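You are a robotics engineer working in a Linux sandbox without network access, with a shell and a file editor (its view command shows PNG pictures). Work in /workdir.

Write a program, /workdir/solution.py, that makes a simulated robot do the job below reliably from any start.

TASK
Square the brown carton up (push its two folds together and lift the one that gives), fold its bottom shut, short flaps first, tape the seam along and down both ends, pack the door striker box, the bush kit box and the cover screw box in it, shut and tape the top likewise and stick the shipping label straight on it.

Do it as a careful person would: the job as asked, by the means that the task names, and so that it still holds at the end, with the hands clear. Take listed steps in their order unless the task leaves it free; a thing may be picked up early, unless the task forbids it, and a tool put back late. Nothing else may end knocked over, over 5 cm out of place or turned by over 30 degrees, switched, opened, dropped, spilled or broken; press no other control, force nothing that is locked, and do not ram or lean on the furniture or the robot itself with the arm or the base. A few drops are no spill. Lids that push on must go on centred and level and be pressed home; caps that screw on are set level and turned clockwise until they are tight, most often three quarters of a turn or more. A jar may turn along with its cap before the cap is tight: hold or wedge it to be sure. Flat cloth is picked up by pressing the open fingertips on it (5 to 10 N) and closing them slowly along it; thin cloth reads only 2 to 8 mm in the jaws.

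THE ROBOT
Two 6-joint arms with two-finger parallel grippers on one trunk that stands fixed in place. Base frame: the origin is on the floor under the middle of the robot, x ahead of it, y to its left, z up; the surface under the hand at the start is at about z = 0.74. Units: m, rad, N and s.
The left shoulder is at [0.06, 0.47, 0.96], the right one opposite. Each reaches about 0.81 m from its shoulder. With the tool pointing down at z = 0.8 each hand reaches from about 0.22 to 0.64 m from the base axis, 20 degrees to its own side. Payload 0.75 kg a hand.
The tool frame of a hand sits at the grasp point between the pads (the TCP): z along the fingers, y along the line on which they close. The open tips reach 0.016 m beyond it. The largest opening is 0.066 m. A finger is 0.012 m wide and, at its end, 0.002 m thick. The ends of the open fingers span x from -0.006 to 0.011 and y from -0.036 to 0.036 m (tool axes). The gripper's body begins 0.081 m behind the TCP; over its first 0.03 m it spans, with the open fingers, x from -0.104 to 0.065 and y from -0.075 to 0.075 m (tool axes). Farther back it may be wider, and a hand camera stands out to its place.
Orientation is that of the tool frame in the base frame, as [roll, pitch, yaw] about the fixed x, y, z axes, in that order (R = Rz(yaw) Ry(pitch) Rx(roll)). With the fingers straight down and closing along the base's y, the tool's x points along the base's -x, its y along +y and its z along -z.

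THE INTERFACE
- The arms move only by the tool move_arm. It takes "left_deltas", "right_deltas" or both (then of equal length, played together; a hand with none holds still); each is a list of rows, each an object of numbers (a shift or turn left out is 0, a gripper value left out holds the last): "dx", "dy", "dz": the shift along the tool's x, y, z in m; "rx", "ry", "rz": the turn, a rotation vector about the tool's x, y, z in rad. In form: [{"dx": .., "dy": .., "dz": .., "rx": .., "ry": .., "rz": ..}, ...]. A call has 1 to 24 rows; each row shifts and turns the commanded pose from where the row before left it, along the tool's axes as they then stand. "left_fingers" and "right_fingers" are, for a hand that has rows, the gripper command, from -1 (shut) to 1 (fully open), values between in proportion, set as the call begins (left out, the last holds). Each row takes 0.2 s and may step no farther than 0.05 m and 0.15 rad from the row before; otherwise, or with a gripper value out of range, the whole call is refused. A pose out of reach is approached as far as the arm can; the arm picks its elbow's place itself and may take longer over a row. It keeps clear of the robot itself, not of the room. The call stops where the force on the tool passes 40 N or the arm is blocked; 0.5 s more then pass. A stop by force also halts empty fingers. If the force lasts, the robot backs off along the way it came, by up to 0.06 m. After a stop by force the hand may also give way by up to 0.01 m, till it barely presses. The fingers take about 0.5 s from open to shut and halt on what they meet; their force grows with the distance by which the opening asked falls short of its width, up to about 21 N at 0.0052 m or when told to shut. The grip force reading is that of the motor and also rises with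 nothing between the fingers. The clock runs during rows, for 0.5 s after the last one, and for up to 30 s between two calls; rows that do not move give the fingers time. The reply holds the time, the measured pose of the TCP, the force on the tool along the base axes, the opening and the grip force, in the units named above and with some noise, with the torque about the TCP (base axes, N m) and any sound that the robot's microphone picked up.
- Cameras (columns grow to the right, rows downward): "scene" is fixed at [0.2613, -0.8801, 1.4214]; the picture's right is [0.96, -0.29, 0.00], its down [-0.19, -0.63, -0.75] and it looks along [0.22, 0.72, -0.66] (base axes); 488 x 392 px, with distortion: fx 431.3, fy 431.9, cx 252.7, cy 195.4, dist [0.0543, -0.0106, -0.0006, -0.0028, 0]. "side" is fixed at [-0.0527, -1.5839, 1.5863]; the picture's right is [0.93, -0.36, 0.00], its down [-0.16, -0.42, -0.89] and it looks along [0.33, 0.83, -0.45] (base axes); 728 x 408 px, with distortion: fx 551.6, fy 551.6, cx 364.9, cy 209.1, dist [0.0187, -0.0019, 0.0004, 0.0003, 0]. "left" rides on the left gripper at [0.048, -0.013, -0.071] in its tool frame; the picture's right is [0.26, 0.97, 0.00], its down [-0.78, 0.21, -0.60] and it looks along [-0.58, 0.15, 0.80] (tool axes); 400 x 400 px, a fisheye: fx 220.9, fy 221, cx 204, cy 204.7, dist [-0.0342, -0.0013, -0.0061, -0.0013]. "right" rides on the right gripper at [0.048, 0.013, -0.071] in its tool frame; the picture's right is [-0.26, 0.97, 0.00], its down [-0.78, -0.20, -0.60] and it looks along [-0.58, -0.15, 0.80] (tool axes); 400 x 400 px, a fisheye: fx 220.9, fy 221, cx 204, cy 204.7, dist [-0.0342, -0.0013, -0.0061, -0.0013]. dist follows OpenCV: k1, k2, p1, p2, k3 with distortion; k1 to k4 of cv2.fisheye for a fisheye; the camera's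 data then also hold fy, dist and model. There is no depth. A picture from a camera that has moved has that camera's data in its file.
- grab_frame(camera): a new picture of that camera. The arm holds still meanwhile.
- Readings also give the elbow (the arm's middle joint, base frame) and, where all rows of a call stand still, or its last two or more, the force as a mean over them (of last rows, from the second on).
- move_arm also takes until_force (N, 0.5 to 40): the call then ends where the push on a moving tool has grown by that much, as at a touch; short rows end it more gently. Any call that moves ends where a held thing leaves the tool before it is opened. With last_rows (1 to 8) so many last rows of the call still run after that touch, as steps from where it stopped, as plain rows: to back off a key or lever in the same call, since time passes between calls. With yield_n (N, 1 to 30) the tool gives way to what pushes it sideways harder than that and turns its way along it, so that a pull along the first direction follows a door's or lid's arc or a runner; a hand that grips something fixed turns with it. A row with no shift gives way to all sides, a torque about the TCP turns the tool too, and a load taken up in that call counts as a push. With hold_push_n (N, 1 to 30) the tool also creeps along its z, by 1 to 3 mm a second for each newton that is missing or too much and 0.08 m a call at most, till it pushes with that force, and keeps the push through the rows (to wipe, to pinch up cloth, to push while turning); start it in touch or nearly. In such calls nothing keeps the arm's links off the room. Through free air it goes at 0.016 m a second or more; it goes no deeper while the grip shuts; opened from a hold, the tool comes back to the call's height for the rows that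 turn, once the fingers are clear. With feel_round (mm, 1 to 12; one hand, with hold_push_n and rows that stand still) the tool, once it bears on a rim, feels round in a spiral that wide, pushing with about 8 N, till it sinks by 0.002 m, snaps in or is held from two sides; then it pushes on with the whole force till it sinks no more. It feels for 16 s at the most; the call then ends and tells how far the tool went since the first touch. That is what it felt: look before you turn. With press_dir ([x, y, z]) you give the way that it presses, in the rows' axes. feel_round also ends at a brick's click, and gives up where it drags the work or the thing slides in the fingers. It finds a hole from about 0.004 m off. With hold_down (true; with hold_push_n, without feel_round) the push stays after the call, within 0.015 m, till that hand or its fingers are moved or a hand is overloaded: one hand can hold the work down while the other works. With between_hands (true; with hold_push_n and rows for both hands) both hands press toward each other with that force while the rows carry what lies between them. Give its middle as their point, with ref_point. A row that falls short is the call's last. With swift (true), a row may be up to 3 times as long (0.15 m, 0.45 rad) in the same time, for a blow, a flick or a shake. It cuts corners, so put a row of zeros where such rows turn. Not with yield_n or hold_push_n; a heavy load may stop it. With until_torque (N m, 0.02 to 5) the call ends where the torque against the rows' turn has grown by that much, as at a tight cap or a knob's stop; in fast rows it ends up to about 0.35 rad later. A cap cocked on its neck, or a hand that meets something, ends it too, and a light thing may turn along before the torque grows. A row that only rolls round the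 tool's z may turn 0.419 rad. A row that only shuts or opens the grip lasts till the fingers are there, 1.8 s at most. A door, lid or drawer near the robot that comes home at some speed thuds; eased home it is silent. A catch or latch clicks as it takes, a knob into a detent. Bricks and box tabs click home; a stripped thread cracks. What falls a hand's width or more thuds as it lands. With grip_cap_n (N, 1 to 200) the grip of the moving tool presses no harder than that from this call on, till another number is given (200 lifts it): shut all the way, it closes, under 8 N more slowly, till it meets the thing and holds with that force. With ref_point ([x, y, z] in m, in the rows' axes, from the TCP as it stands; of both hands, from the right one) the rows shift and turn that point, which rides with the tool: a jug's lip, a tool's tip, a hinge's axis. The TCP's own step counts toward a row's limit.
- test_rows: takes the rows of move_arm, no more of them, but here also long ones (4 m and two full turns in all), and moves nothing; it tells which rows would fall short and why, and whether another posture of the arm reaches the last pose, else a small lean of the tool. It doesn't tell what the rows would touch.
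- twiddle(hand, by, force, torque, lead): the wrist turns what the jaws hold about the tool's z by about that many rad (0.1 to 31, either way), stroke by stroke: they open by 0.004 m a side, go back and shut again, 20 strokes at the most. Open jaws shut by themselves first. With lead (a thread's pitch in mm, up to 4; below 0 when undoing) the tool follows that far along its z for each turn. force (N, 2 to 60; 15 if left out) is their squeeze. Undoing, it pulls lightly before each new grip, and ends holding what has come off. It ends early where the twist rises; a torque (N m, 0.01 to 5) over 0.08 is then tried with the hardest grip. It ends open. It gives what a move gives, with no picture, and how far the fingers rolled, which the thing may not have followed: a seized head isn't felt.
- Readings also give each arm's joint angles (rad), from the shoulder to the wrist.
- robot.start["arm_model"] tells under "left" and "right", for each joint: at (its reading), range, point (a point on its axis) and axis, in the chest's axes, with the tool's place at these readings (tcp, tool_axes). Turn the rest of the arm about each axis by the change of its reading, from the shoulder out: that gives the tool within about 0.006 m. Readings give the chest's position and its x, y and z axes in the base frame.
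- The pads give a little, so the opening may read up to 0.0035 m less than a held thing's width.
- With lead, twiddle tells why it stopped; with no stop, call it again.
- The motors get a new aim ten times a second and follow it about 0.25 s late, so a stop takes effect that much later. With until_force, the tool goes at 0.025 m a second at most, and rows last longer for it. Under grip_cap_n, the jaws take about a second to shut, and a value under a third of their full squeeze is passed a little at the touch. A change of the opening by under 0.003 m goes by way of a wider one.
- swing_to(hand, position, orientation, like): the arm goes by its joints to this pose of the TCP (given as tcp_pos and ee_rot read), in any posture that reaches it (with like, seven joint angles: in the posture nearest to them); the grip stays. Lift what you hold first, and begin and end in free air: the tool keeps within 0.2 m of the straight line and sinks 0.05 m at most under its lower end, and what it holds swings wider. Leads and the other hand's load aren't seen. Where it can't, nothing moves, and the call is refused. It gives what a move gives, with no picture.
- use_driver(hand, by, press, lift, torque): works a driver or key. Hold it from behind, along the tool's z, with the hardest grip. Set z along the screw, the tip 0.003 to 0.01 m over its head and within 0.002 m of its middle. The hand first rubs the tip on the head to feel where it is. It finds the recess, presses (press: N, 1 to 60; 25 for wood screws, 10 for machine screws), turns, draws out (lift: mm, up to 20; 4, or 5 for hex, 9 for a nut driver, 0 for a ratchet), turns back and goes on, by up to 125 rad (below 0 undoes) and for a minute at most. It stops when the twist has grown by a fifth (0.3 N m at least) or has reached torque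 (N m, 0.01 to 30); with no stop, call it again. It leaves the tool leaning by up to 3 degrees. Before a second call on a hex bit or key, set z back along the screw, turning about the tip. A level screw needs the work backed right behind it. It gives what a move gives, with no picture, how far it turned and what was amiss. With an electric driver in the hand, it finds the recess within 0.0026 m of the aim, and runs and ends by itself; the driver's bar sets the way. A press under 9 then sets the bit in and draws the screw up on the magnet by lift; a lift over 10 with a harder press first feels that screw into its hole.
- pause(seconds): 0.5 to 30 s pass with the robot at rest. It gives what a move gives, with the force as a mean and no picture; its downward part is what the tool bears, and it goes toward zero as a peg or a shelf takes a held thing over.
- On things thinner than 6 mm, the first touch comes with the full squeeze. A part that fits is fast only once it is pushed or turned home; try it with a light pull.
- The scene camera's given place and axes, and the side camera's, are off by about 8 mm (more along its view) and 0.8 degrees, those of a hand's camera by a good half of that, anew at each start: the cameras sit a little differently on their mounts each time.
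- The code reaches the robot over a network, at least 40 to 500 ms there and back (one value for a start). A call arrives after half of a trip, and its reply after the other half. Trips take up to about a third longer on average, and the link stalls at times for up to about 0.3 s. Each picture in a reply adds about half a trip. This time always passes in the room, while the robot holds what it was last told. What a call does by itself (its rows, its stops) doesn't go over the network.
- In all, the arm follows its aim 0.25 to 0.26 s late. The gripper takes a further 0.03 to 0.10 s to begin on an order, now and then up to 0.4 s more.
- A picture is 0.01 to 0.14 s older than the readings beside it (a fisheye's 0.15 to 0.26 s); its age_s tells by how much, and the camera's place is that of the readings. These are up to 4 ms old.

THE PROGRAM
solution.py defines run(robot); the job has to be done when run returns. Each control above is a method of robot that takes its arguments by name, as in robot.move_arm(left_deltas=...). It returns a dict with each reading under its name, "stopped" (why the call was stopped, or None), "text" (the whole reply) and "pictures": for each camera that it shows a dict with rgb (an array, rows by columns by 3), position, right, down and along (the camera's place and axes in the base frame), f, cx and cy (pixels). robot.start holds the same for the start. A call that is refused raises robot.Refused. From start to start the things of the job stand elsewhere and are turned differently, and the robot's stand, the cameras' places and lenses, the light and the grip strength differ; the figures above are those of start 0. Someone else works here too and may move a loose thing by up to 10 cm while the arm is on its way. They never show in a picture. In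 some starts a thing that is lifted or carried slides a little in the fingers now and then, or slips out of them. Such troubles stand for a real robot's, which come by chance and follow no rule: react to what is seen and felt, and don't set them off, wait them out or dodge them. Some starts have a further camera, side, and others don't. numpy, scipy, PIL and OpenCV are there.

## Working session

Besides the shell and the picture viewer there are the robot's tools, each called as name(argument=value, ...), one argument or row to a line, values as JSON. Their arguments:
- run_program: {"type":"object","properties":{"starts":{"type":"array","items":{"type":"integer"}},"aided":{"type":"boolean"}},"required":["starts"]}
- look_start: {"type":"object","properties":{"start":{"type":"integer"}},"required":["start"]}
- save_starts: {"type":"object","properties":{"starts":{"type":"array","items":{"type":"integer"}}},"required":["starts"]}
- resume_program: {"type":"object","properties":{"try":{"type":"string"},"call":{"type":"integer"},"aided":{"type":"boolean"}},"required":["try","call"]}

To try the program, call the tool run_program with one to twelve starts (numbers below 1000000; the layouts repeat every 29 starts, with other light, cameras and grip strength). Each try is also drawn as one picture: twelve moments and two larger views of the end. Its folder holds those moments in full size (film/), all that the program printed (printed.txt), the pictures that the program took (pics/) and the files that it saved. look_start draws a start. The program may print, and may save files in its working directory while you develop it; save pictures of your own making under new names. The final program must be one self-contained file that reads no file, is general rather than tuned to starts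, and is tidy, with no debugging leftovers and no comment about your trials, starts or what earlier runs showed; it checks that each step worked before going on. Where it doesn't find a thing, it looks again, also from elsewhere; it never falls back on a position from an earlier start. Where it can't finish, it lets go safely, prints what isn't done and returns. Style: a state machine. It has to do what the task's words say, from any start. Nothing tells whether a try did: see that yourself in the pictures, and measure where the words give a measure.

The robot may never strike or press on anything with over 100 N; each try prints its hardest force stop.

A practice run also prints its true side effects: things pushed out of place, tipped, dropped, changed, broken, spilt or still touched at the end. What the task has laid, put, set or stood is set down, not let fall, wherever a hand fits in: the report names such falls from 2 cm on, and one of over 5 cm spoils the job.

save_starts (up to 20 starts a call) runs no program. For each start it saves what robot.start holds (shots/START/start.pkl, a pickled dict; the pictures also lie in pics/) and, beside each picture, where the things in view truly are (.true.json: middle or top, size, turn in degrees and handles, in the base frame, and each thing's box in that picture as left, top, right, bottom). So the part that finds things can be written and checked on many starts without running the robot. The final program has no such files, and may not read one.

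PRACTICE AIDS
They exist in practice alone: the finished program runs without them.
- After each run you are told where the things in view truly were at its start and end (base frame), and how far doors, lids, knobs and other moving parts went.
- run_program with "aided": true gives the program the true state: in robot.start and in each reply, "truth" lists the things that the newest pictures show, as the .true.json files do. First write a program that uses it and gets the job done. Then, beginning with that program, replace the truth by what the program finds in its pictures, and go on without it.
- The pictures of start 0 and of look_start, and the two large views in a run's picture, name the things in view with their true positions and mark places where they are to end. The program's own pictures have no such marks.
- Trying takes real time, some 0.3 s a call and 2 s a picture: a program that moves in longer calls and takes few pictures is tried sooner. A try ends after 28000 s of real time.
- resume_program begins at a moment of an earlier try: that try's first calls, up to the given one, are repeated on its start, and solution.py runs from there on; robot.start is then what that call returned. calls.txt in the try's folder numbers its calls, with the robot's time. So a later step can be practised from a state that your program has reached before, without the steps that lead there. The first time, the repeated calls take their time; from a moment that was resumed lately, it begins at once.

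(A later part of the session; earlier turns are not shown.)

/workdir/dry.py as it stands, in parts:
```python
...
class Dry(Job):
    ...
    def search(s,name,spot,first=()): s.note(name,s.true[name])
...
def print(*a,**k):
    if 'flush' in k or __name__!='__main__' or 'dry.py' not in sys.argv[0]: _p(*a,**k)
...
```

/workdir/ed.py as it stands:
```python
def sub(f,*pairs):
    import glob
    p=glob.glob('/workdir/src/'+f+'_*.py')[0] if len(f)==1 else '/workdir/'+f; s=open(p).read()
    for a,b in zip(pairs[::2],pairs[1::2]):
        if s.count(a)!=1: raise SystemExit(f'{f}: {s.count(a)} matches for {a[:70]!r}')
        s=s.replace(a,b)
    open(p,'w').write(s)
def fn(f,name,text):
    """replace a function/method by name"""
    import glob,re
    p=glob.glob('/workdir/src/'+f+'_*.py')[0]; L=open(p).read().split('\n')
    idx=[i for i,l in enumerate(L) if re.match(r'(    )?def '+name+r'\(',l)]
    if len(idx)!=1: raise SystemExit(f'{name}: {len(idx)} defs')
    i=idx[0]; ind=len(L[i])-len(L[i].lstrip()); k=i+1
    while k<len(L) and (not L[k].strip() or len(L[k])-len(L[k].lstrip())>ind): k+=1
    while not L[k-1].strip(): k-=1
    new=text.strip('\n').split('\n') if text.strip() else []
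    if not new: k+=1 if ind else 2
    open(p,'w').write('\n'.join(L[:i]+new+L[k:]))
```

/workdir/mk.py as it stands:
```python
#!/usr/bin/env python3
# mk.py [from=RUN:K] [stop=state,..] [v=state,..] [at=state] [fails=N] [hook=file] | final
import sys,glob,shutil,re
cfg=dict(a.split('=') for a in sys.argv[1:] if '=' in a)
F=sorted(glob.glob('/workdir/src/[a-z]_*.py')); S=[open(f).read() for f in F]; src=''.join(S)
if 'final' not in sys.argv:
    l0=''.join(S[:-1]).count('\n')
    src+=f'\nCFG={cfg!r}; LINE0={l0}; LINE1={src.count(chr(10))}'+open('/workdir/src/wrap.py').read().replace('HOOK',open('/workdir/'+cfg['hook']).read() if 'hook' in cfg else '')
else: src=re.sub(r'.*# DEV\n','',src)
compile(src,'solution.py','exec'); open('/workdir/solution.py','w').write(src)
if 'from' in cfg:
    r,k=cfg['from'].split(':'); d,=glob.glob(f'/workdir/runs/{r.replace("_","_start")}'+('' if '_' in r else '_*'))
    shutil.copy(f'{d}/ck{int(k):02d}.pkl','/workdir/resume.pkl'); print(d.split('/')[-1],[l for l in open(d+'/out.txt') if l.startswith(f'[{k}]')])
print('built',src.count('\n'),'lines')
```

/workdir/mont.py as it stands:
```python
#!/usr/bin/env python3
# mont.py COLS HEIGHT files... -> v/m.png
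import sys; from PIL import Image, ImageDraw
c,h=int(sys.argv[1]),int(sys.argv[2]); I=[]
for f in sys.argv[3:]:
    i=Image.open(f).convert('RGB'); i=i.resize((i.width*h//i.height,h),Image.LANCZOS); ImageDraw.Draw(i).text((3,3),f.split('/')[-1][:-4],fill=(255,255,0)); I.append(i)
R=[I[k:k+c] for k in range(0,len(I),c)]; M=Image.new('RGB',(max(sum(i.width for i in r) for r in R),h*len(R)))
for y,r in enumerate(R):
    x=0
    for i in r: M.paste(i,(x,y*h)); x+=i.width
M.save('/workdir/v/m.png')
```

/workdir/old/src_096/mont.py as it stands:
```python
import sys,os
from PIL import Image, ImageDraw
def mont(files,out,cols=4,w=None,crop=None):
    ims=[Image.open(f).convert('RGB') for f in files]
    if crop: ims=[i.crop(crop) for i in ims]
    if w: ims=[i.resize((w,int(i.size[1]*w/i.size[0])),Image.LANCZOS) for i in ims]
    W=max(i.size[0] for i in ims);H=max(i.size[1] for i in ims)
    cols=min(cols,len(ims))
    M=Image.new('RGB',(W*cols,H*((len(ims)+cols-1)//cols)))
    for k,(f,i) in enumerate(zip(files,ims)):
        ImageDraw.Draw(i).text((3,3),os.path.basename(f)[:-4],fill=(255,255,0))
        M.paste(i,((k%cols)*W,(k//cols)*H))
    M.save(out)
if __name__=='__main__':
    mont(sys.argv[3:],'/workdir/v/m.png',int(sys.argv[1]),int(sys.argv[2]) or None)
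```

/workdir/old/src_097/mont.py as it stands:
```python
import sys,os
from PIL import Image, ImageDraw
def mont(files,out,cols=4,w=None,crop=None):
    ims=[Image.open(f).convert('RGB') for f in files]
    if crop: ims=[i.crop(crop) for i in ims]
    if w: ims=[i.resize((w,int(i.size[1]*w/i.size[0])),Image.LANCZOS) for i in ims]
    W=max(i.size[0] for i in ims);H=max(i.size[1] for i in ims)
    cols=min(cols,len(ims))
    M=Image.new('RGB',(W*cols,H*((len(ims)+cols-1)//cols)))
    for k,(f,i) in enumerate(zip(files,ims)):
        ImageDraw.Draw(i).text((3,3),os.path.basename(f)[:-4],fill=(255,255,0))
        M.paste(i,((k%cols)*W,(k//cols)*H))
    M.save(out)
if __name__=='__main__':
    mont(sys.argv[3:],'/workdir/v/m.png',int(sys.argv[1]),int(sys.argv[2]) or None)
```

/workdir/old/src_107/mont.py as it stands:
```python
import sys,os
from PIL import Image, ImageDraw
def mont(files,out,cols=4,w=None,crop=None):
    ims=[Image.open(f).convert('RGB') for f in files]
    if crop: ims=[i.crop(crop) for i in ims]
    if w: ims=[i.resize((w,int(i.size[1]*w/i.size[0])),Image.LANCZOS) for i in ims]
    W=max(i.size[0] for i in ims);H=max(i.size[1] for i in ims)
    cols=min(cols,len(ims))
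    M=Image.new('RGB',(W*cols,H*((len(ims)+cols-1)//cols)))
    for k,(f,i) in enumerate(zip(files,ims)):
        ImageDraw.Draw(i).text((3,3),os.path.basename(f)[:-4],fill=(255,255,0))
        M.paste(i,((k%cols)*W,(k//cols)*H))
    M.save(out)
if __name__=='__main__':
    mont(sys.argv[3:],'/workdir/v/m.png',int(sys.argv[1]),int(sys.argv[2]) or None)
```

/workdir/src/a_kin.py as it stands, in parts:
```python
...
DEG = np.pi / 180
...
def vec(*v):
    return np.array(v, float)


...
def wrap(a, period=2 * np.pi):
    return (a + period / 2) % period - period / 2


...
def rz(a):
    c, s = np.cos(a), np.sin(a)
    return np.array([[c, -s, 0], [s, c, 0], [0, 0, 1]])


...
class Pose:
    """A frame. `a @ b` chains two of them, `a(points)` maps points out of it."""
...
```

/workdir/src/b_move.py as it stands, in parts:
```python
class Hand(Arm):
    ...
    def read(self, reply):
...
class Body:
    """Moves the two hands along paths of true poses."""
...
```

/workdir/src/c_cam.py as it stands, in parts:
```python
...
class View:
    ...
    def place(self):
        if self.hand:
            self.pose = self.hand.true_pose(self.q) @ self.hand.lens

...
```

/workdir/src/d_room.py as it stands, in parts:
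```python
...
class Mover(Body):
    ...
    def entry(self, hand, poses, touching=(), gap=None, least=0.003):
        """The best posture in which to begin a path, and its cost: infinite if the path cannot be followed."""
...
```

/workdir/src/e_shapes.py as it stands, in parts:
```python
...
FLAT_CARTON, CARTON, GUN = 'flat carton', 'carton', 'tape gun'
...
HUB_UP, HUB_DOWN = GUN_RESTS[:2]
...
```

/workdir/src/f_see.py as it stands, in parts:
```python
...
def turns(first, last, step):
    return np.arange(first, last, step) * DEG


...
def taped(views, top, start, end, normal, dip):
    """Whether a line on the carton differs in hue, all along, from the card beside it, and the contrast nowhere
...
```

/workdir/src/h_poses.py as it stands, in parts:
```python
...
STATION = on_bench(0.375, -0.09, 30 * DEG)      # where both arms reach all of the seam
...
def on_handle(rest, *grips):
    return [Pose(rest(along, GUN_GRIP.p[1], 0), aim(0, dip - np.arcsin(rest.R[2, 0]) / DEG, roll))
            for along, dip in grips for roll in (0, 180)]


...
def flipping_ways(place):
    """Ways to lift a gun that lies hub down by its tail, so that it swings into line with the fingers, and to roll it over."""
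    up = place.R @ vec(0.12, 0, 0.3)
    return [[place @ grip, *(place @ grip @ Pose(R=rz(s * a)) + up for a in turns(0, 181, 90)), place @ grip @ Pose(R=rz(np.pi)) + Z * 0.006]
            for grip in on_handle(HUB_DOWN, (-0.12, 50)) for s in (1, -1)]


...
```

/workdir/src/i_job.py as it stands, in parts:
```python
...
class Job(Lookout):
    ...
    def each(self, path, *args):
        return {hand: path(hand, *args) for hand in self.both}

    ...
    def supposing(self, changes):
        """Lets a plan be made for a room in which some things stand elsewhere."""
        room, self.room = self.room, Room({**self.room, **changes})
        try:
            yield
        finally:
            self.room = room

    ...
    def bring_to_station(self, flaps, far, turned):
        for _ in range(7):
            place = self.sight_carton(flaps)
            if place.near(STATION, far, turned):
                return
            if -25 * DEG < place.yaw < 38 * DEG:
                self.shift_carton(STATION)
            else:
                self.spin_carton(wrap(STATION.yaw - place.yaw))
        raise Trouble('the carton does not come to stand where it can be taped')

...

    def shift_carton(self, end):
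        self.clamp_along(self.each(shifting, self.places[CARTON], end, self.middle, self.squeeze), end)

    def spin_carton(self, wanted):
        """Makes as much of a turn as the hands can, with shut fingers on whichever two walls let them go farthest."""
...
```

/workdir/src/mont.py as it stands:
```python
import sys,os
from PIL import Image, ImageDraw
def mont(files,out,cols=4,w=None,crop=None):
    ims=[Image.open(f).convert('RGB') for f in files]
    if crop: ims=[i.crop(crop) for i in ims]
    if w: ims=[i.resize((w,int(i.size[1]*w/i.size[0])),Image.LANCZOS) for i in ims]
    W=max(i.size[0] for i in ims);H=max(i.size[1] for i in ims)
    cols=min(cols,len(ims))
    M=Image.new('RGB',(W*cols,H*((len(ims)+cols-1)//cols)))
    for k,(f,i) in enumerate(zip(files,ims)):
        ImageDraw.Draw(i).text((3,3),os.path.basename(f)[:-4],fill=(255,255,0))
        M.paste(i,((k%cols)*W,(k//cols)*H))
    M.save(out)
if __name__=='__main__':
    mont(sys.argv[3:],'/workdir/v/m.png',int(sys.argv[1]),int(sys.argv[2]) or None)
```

```bash
cd /workdir; export OMP_NUM_THREADS=1 OPENBLAS_NUM_THREADS=1; python3 - <<'E'
from ed import *
sub('i','''            if -25 * DEG < place.yaw < 38 * DEG:
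                self.shift_carton(STATION)
            else:
                self.spin_carton(wrap(STATION.yaw - place.yaw))
''','''            if self.can_shift(place, STATION):
                self.shift_carton(STATION)
            else:
                self.spin_carton(wrap(STATION.yaw / 2 - place.yaw))
''','''    def shift_carton(self, end):
''','''    def can_shift(self, start, end):
        with self.supposing({CARTON: []}):
            paths = self.each(shifting, start, end, self.middle, 0).items()
            return abs(start.yaw) < 45 * DEG and all(self.entry(hand, path, least=-0.006)[1] < 15 for hand, path in paths)

    def shift_carton(self, end):
''')
sub('h','''    up = place.R @ vec(0.12, 0, 0.3)
    return [[place @ grip, *(place @ grip @ Pose(R=rz(s * a)) + up for a in turns(0, 181, 90)), place @ grip @ Pose(R=rz(np.pi)) + Z * 0.006]
            for grip in on_handle(HUB_DOWN, (-0.12, 50)) for s in (1, -1)]''','''    up, grips = place.R @ vec(0.12, 0, 0.3), (place @ grip for grip in on_handle(HUB_DOWN, (-0.12, 50)))
    return [[grip, *(grip @ Pose(R=rz(s * a)) + up for a in turns(0, 181, 90)), grip @ Pose(R=rz(np.pi)) + Z * 0.006]
            for grip in grips for s in (1, -1)]''')
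E
./lint.py; grep -B12 -A14 "fingers missed the door" runs/112_start180/out.txt | cut -c1-120; ./mk.py from=112_180:36 fails=3 limit=1500
```

```text
undefined set()
unused {'__add__', '__sub__', '_', '__matmul__', '__call__'}
unread attrs set()
unknown self attrs {'items'}
unused local passing_places {'_zone'}
long [] trailing []
[15] lay_gun_down #297 t491 r420
   in hand 0.95 [ 3.8 -1.5 -0.7 -1.  -0.8 -0.2]
  #307 measure tape gun True (569,-553) 77 err (6,-1)0.3
[16] check_tape #307 t514 r445
  #316 carton True (376,-98) 33.9 op92 (90,90,90,90) | T yaw-56 tilt90 bbf=90.2 fbf=90.1 ftf=1.1 in[0.366,-0.094,0.911] 
   taped 21 33 57
   taped 21 37 42
   taped 21 48 51
[17] turn_over #322 t534 r458
[18] pack #337 t571 r483
  #344 carton True (337,-4) 5.6 op88 (2,0,0,0) | T yaw-84 tilt90 bbf=90.1 ftf=1 in[0.328,0.001,0.748] lbf=89.8 lw=87.8 r
  #354 measure door striker box True (464,340) 1 err (10,-1)1.3
pack: the fingers missed the door striker box
   at Trouble [('pack', 817), ('pick', 239)]
  #365 T yaw-84 tilt90 bbf=90.1 fbf=90.1 ftf=1 lbf=89.8 lw=87.8
[19] trouble #365
[20] recover #365 t604 r504
[21] pack #370 t610 r507
  #377 carton True (335,-3) 4.8 op87 (0,1,0,0) | T yaw-84 tilt90 fbf=90.1 ftf=1 in[0.328,0.001,0.748] lbf=89.8 lw=87.8 r
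  #382 measure door striker box False (464,340) 1 err (-87,8)1.3
  #385 measure door striker box True (559,332) -0 err (8,0)-0.5
  #389 measure door striker box True (556,332) 1 err (5,0)1.4
   inside 309
[22] pack #402 t660 r538
  #409 carton True (337,-2) 5.6 op88 (1,1,0,0) | T yaw-84 tilt90 bbf=90 fbf=90.1 lbf=89.8 lw=87.8 rw=87.8
  #414 measure bush kit box True (506,228) 9 err (9,-1)-1.9
   inside 375
112_start180 ['[36] tape_again #700 t1100 r929\n']
built 2634 lines
```

```bash
cd /workdir; ./mk.py from=112_180:33 fails=3 limit=1500
```

```text
112_start180 ['[33] tape_again #629 t1011 r854\n']
built 2634 lines
```

resume_program(
  try="112_start180",
  call=629,
  aided=true,
)

```text
start 180: the program ran to its end; ended at 1501 s after 356 calls; force stops 0; side effects: none; picture: runs/113_start180/film.png
truly, at the start (base frame, m): brown carton middle [0.44, -0.125, 0.742], turned -90.0 degrees; door striker box middle [0.448, 0.115, 0.761], turned -111.0 degrees; brown carton inside top [0.395, -0.125, 0.818], turned -90.0 degrees; bush kit box middle [0.497, 0.229, 0.758], turned 11.0 degrees; cover screw box middle [0.334, 0.223, 0.755], turned -104.0 degrees; shipping label middle [0.588, 0.13, 0.815], turned -90.0 degrees; brown carton left bottom flap middle [0.355, -0.09, 0.748], turned to 0.0 degrees (shut 90.0, open 0.0); brown carton front bottom flap middle [0.351, -0.125, 0.742], turned to 0.0 degrees (shut 90.0, open 0.0); brown carton back bottom flap middle [0.351, -0.275, 0.751], turned to 0.0 degrees (shut 90.0, open 0.0); brown carton left wall middle [0.44, -0.09, 0.748], turned to 2.0 degrees (shut 90.0, open 0.0); brown carton back wall middle [0.44, -0.275, 0.751], turned to 178.0 degrees (shut 90.0, open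 0.0); brown carton right bottom flap middle [0.355, -0.31, 0.744], turned to -0.0 degrees (shut 90.0, open 0.0); brown carton right wall middle [0.44, -0.31, 0.744], turned to 2.0 degrees (shut 90.0, open 0.0); brown carton left top flap middle [0.525, -0.09, 0.748], turned to 0.0 degrees (shut 90.0, open 0.0); brown carton front top flap middle [0.529, -0.125, 0.742], turned to 0.0 degrees (shut 90.0, open 0.0); brown carton back top flap middle [0.529, -0.275, 0.751], turned to 0.0 degrees (shut 90.0, open 0.0)
truly, at the end (base frame, m): brown carton middle [0.428, -0.046, 0.792], turned -60.0 degrees; door striker box middle [0.403, -0.142, 0.768], turned -153.0 degrees; brown carton inside top [0.362, -0.085, 0.748], turned -60.0 degrees; bush kit box middle [0.355, -0.02, 0.765], turned 32.0 degrees; cover screw box middle [0.392, -0.074, 0.758], turned 30.0 degrees; shipping label middle [0.396, -0.067, 0.845], turned -151.0 degrees
truly, parts that move: brown carton left bottom flap turns from 90 (shut) to 0 (open) degrees: 0 at the start, 0 to 126.9 on the way, 89.7 at the end; brown carton front bottom flap turns from 90 (shut) to 0 (open) degrees: 0 at the start, -1.5 to 90.3 on the way, 90 at the end; brown carton back bottom flap turns from 90 (shut) to 0 (open) degrees: 0 at the start, -1.5 to 90.3 on the way, 90 at the end; brown carton left wall turns from 90 (shut) to 0 (open) degrees: 2 at the start, 2 to 129.7 on the way, 87.8 at the end; brown carton back wall turns from 90 (shut) to 0 (open) degrees: 178 at the start, 50.3 to 178 on the way, 92.3 at the end; brown carton right bottom flap turns from 90 (shut) to 0 (open) degrees: -0 at the start, -0 to 125.4 on the way, 89.7 at the end; brown carton right wall turns from 90 (shut) to 0 (open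) degrees: 2 at the start, 2 to 129.7 on the way, 87.8 at the end; brown carton left top flap turns from 90 (shut) to 0 (open) degrees: 0 at the start, 0 to 125.7 on the way, 89.7 at the end
```

```bash
cd /workdir; cut -c1-100 runs/113_start180/out.txt | grep "^\[\|carton\|taped\|: " | grep -v "tape_seam\|lay_gun\|cut_tape"; sed -n '/tape_near_end/,/tape_seam/p' runs/113_start180/out.txt | cut -c1-110 | head -12; grep -A4 "\[32\]" runs/112_start180/out.txt | cut -c1-60
```

```text
[33] tape_again #629 t1012 r0
  #637 carton True (376,-93) -150.3 op87 (90,90,90,90) | T yaw-60 tilt90 bbf=90 btf=89.9 fbf=90 ftf=
  #651 carton True (369,-95) -110.9 op87 (90,90,90,90) | T yaw-21 tilt90 bbf=90 btf=89.9 fbf=90 ftf=
  #667 carton True (374,-82) -19.3 op88 (90,90,90,90) | T yaw71 tilt90 bbf=90 btf=89.8 fbf=90 ftf=90
  #686 carton True (377,-90) 28.9 op87 (91,90,90,90) | T yaw119 tilt90 bbf=90 btf=89.8 fbf=90 ftf=90
[34] take_gun #689 t1093 r59
  #693 carton True (376,-89) 29.2 op88 (88,90,88,90) | T yaw119 tilt90 bbf=90 btf=89.8 fbf=90 ftf=90
[35] tape_near_end #708 t1119 r90
[37] tape_far_end #731 t1147 r128
  #746 L648 r(247,139,914)e(9,-3,-7)F(-2,11,-6)g25.1 l(417,-27,858)e(2,1,4)F(-2,1,16)g3.7 heard: sna
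  #748 L727 r(560,-420,968)e(-145,265,69)F(3,4,-8)g21.8 heard: snap
[39] check_tape #757 t1185 r182
  #766 carton True (377,-89) 28.4 op88 (91,90,90,90) | T yaw119 tilt90 bbf=90 btf=90 fbf=90 ftf=89.9
   taped 21 45 59
   taped 21 37 39
   taped 21 21 45
check_tape: the tape has a gap
[40] tape_again #773 t1205 r196
  #781 carton True (377,-89) -150.9 op87 (90,90,91,90) | T yaw119 tilt90 bbf=90 btf=90 fbf=90 ftf=89
  #796 carton True (383,-48) -109.8 op87 (90,90,90,90) | T yaw160 tilt90 bbf=90 btf=90 fbf=90 ftf=89
  #812 carton True (369,-84) -17.6 op88 (90,90,90,90) | T yaw-108 tilt90 bbf=90 btf=89.9 fbf=90 ftf=
  #832 carton True (376,-89) 28.6 op87 (91,90,90,90) | T yaw-61 tilt90 bbf=90 btf=89.9 fbf=90 ftf=89
[41] take_gun #835 t1288 r264
  #839 carton True (375,-88) 28.7 op88 (89,90,88,90) | T yaw-61 tilt90 bbf=90 btf=89.9 fbf=90 ftf=89
[42] tape_near_end #854 t1314 r293
[44] tape_far_end #881 t1344 r352
  #897 L648 r(246,147,914)e(12,-4,-6)F(-1,11,-6)g24.4 l(416,-27,858)e(1,1,4)F(-1,0,14)g3.5 heard: sn
  #899 L727 r(557,-421,969)e(-141,272,69)F(3,3,-6)g21.8 heard: snap
[46] check_tape #908 t1382 r409
  #917 carton True (376,-88) 28.1 op87 (90,90,90,90) | T yaw-61 tilt90 bbf=90 btf=89.3 fbf=90 ftf=90
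   taped 21 44 60
   taped 21 32 34
   taped 21 45 47
[47] put_gun_back #924 t1401 r423
[48] make_room_for_label #938 t1422 r437
[49] take_label #938 t1422 r438
[50] lay_label #948 t1441 r451
[51] press_label #963 t1469 r477
  #983 carton True (371,-89) 30.5 op87 (91,90,90,90) | T yaw-60 tilt90 bbf=90 btf=89.2 fbf=90 ftf=90
   stuck 1.0 (0.0007905958194679249, 0.03490941127732119) {'name': 'shipping label', 'centre': [0.39
END t1501 r502 left: 0
[35] tape_near_end #708 t1119 r90
   roll    (-1,-125,-43) true(0,-122,-41) rot(0,0,0) F(2,-3,-9) g21.8  rip
   roll    (1,-124,2) true(-1,-122,-12) rot(-1,-1,5) F(-1,-3,-1) g22.7  rip rip
   in hand 0.96 [ 1.2 -1.  -0.8 -0.7 -0.5  5.1]
   roll    (-3,-113,5) true(-4,-109,13) rot(1,-1,-2) F(2,-1,-7) g22.4  rip rip
   roll    (-1,-115,3) true(-1,-112,10) rot(0,-1,-2) F(3,-1,-8) g22.4  rip rip
[36] tape_seam #721 t1130 r105
[42] tape_near_end #854 t1314 r293
   roll    (2,-126,-46) true(4,-129,-45) rot(1,0,0) F(1,-3,-7) g21.8 
   roll    (2,-125,-46) true(4,-130,-47) rot(2,0,1) F(2,-3,-6) g21.8 
   roll    (2,-125,-46) true(3,-129,-47) rot(1,0,1) F(0,-5,-4) g21.8  rip
   roll    (3,-124,-4) true(1,-128,-20) rot(0,-1,5) F(-1,-3,0) g22.9  rip rip
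[32] check_tape #613 t991 r833
  #622 carton True (376,-91) 29.0 op87 (90,90,90,90) | T yaw
   taped 21 44 59
   taped 21 39 40
   taped 21 1 8
```

```bash
cd /workdir; export OMP_NUM_THREADS=1 OPENBLAS_NUM_THREADS=1; ./pv.py 112_180 2 0.7 623-629:120,30,320,230; cp v/m.png v/a.png; ./pv.py 113_180 2 0.7 767-773:120,30,320,230; cp v/m.png v/b.png; ./mont.py 2 280 v/a.png v/b.png; python3 - <<'E'
t=open('/workdir/runs/112_start180/out.txt').read()
i=t.find('] pack #'); j=t.find('tape_near_end #',i); k=t.find('tape_seam #',j)
print(t[j:k])
E
```

```text
tape_near_end #560 t920 r740
   roll    (-1,-126,-49) true(0,-131,-47) rot(0,-1,0) F(3,-3,-10) g21.8  rip
   roll    (1,-123,-2) true(0,-130,-15) rot(0,-1,4) F(-1,-2,-1) g22.4  rip rip
   in hand 0.93 [ 1.3 -0.9  0.6 -0.8 -1.1  4.3]
   roll    (-1,-119,-1) true(-1,-123,7) rot(0,0,-2) F(1,-3,-3) g22.2  rip rip
   roll    (-1,-120,-1) true(0,-126,9) rot(0,0,-2) F(1,0,-3) g22.0  rip rip
[29] 
```

View /workdir/v/m.png

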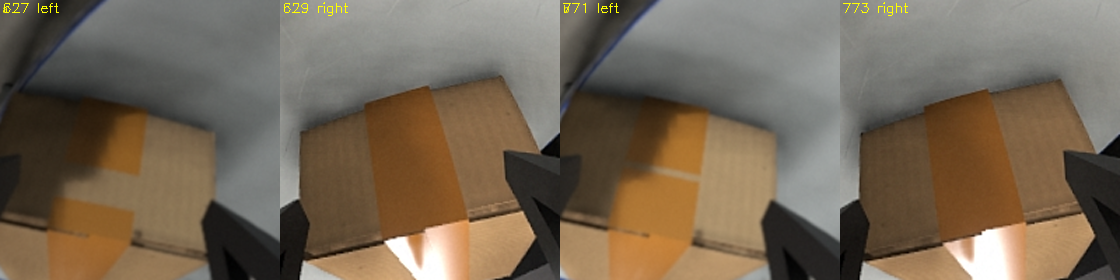

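```bash
cd /workdir; cat > farlog.py <<'E'
import re,glob,sys
for r in sys.argv[1:]:
  for d in sorted(glob.glob(f'/workdir/runs/{r}_*')):
    t=open(d+'/out.txt').read(); M={int(m[1]):m[2] for m in re.finditer(r'#(\d+) L\d+ (.*)',open(d+'/moves.txt').read())}
    for m in re.finditer(r'tape_far_end #(\d+)((?:.|\n)*?)lay_gun_down #(\d+)(?:.|\n)*?taped.*\n.*\n   taped (.*)',t):
        top='] pack #' in t[:m.start()] or '] survey' not in t
        c=re.search(r'cut_tape #(\d+)',m[2]); c=int(c[1]) if c else int(m[3])
        def snd(a,b): return ' '.join(''.join(w[0] for w in re.findall(r'rip|snap',M[n])).replace('s','S') or '-' for n in range(a,b+1) if n in M and ' l(' in M[n] or n==int(m[3])+1==b)
        z=[x for x in re.findall(r'roll .*true\(-?\d+,-?\d+,(-?\d+)\)',m[2].split('cut_tape')[0])]
        o=(snd(int(m[1])+1,c),snd(c+1,int(m[3])),snd(int(m[3])+1,int(m[3])+1))
        if top or o[2]!='-' or 'S' in o[0]: print(d[-12:].split('/')[-1].replace('_start',':'),'t' if top else 'b',','.join(z).replace('-',''),'|',' | '.join(o),'=>',m[4][3:])
E
python3 farlog.py 110 111 112 113
```

```text
110:122 t 11,14,36,46,57,82 | - r - - r - | - - - S - | - => 51 54
110:123 t 13,15,23,49,58,63,85 | - - - - - - - | - - S - | - => 0 1
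110:123 t 12,36,50,57,80 | r - - - - | - - - S - | - => 44 47
110:126 t 14,32,32,36,60 | r - - - r | Sr - | S => 40 47
110:143 t 18,44,58,63,87 | r - - - Sr |  | S => 1 8
110:143 t 20,20,44,54,58,77,83,90 | - r - - - - - Sr |  | S => 20 46
110:150 t 12,40,51,61,82 | r - - - Sr |  | S => 1 8
110:150 t 10,16,37,48,53,78 | - r - - - Sr |  | S => 30 46
110:156 t 12,31,36,47,68 | r - - r Sr |  | S => 47 50
110:170 t 11,28,48 | r r r | SrS - | - => 45 52
110:171 t 18,47,56,63,86 | r - - Sr r | - - - - S - | - => 1 5
110:171 t 13,38,53,62,81 | r - - - Sr |  | S => 46 48
110:172 t 10,28,53 | r r r | SrS - | - => 43 49
110:68 t 22,34,48,66,88 | - - Sr Sr - | - - - S - | - => 1 47
110:92 t 9,9,22,41,65,70,75 | - - r r - - - | Sr - | S => 20 47
111:68 t 16,45,57,62,83 | r - - - - | - - - S - | - => 44 50
112:174 t 16,33,55 | r r rSr |  | S => 39 49
112:175 t 9,9,13,29,50 | - - - r r | SrS - | - => 50 53
112:176 t 22,49,63,69,91 | r - - - - | - - - S - | - => 22 55
112:176 t 17,36,38,51,76,76,78 | r - - - - - - | - - - - S - | r => 44 52
112:177 t 10,30,51 | r r r | SrS - | - => 44 51
112:178 t 13,41,47,62,81,86 | r - - Sr - - | - - - S - | - => 1 10
112:178 t 11,31,39,58,79 | r - - r Sr |  | S => 49 50
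112:179 t 14,32,56 | r r rSr |  | S => 52 55
112:180 t 9,31,53,55,77 | r - - - Sr |  | S => 1 8
112:181 t 14,32,33,44,63 | r - - r Sr |  | S => 50 52
112:182 t 12,29,53 | r r r | SrS - | - => 59 63
112:183 t 15,33,39,46,66 | r - - r Sr |  | S => 43 47
112:184 t 12,31,33,53 | r - r rSr |  | S => 46 52
112:185 t 13,31,55 | r r rSr |  | S => 44 50
113:180 t 18,42,52,59,81 | r - - - Sr |  | S => 21 45
113:180 t 13,32,42,53,77 | r - - - Sr |  | S => 45 47
```

```bash
cd /workdir && ls && wc -l src/*.py && grep -n "def " src/i_job.py
```

```text
cal.pkl
camerr.py
dry.py
dry1.txt
ed.py
exp.py
exp_far.py
exp_flip.py
exp_putback.py
exp_stroke.py
exp_stroke2.py
exp_tape.py
far.py
farlog.py
hook.py
last.sh
lint.py
mk.py
mont.py
moved.py
near.py
near2.py
old
out.sh
peek.py
pics
prof.py
pv.py
resume.pkl
runs
shots
solution.py
src
start0
sum.sh
tapes.py
tlog.py
truth.pkl
v
   250 src/a_kin.py
   137 src/b_move.py
    34 src/base0.py
    49 src/bot0.py
    72 src/c_cam.py
    35 src/cam0.py
    12 src/crop.py
   192 src/d_room.py
    97 src/e_shapes.py
   326 src/f_see.py
    32 src/fitcal.py
   200 src/g_look.py
   258 src/h_poses.py
   990 src/i_job.py
    52 src/kin.py
    58 src/lab.py
    87 src/lib0.py
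    15 src/mont.py
    19 src/plan_view.py
    24 src/plotlay.py
    63 src/pnp.py
     7 src/replan.py
    11 src/why.py
   111 src/wrap.py
  3131 total
14:    def __init__(self, robot):
23:    def top(self):
26:    def each(self, path, *args):
29:    def cost(self, paths, touching=(), gap=OPEN):
33:    def supposing(self, changes):
43:    def survey(self):
62:    def choose_standing_place(self):
63:        def cost(place):
69:    def choose_packing_place(self):
70:        def cost(place):
82:    def turning_height(self, place):
86:    def squaring(self, hand, place):
91:    def can_square(self, place, space):
96:    def choose_squaring_place(self):
108:    def sliding_way(self, start, goal):
120:    def make_room(self):
138:    def best_grip(self, hand, name, place, grips):
140:        def cost(grip):
147:    def jaws(self, name):
150:    def packable(self, name, place, gone=()):
154:    def awkward_boxes(self):
162:    def parking_places(self, name, zone):
163:        def space(place):
176:    def passing_places(self, name, _zone):
189:    def park(self, names, zone):
206:    def set_down(self, hand, name, goal, grip):
213:    def shove_free(self, name):
215:        def space(place):
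220:        def gain(end):
226:    def pick(self, hand, name, grips):
249:    def release(self, hand, gap):
254:    def push_plan(self, hand, name, places, spot, inward, force):
265:    def clamping_plans(self, way, force):
285:    def shoving_plans(self, name, middle, half, gain):
300:    def dragging_plans(self, name, gain):
310:    def push(self, name, plans):
324:    def slide(self, way):
330:        def gain(end):
340:    def held_opening(self):
345:    def push_folds(self, place, offset):
348:        def holds(*args, **more):
379:    def square_up(self):
395:    def break_creases(self):
407:    def set_at_station(self):
412:    def bring_to_station(self, flaps, far, turned):
424:    def squeeze(self):
427:    def can_shift(self, start, end):
432:    def shift_carton(self, end):
435:    def spin_carton(self, wanted):
437:        def cost(spot):
451:    def clamp_along(self, paths, end, gaps=(OPEN, OPEN)):
465:    def fold_short_flaps(self):
482:    def fold_long_flaps(self):
522:    def take_flap(self, hand):
530:    def roller(self, y, z, tilt, push=(0, 0, 0)):
533:    def roller_at(self):
537:    def level_wrist(self):
545:    def choose_tipping_place(self):
547:        def cost(option):
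559:    def gun_posture(self, pose):
566:    def bear_gun(self, lifted):
572:    def grip_gun(self):
588:    def leave_gun(self, gun):
595:    def slide_gun(self, back):
602:    def gun_lies_at(self, gun):
605:    def allow_for_slip(self):
613:    def tip_gun(self, angles):
624:    def take_gun(self):
644:    def bear_on_end(self, y, stages, force):
652:    def press_tape(self, y, stage, forces):
661:    def tape_near_end(self):
677:    def roll_to(self, y):
686:    def tape_seam(self):
702:    def tape_far_end(self):
713:    def cut_tape(self):
722:    def lay_gun_down(self):
737:    def right_gun(self):
758:    def check_tape(self):
775:    def tape_again(self):
782:    def put_gun_back(self):
792:    def turn_over(self):
799:    def lies_inside(self, name):
810:    def pack(self):
840:    def label_plan(self, place):
852:    def make_room_for_label(self):
863:    def take_label(self):
876:    def lay_label(self):
882:        def slip(v):
901:    def press_label(self):
919:    def achieve(self, goal):
925:    def let_go(self, hands):
935:    def recover(self):
959:    def give_up(self):
967:    def step(self, state):
982:    def run(self):
989:def run(robot):
```

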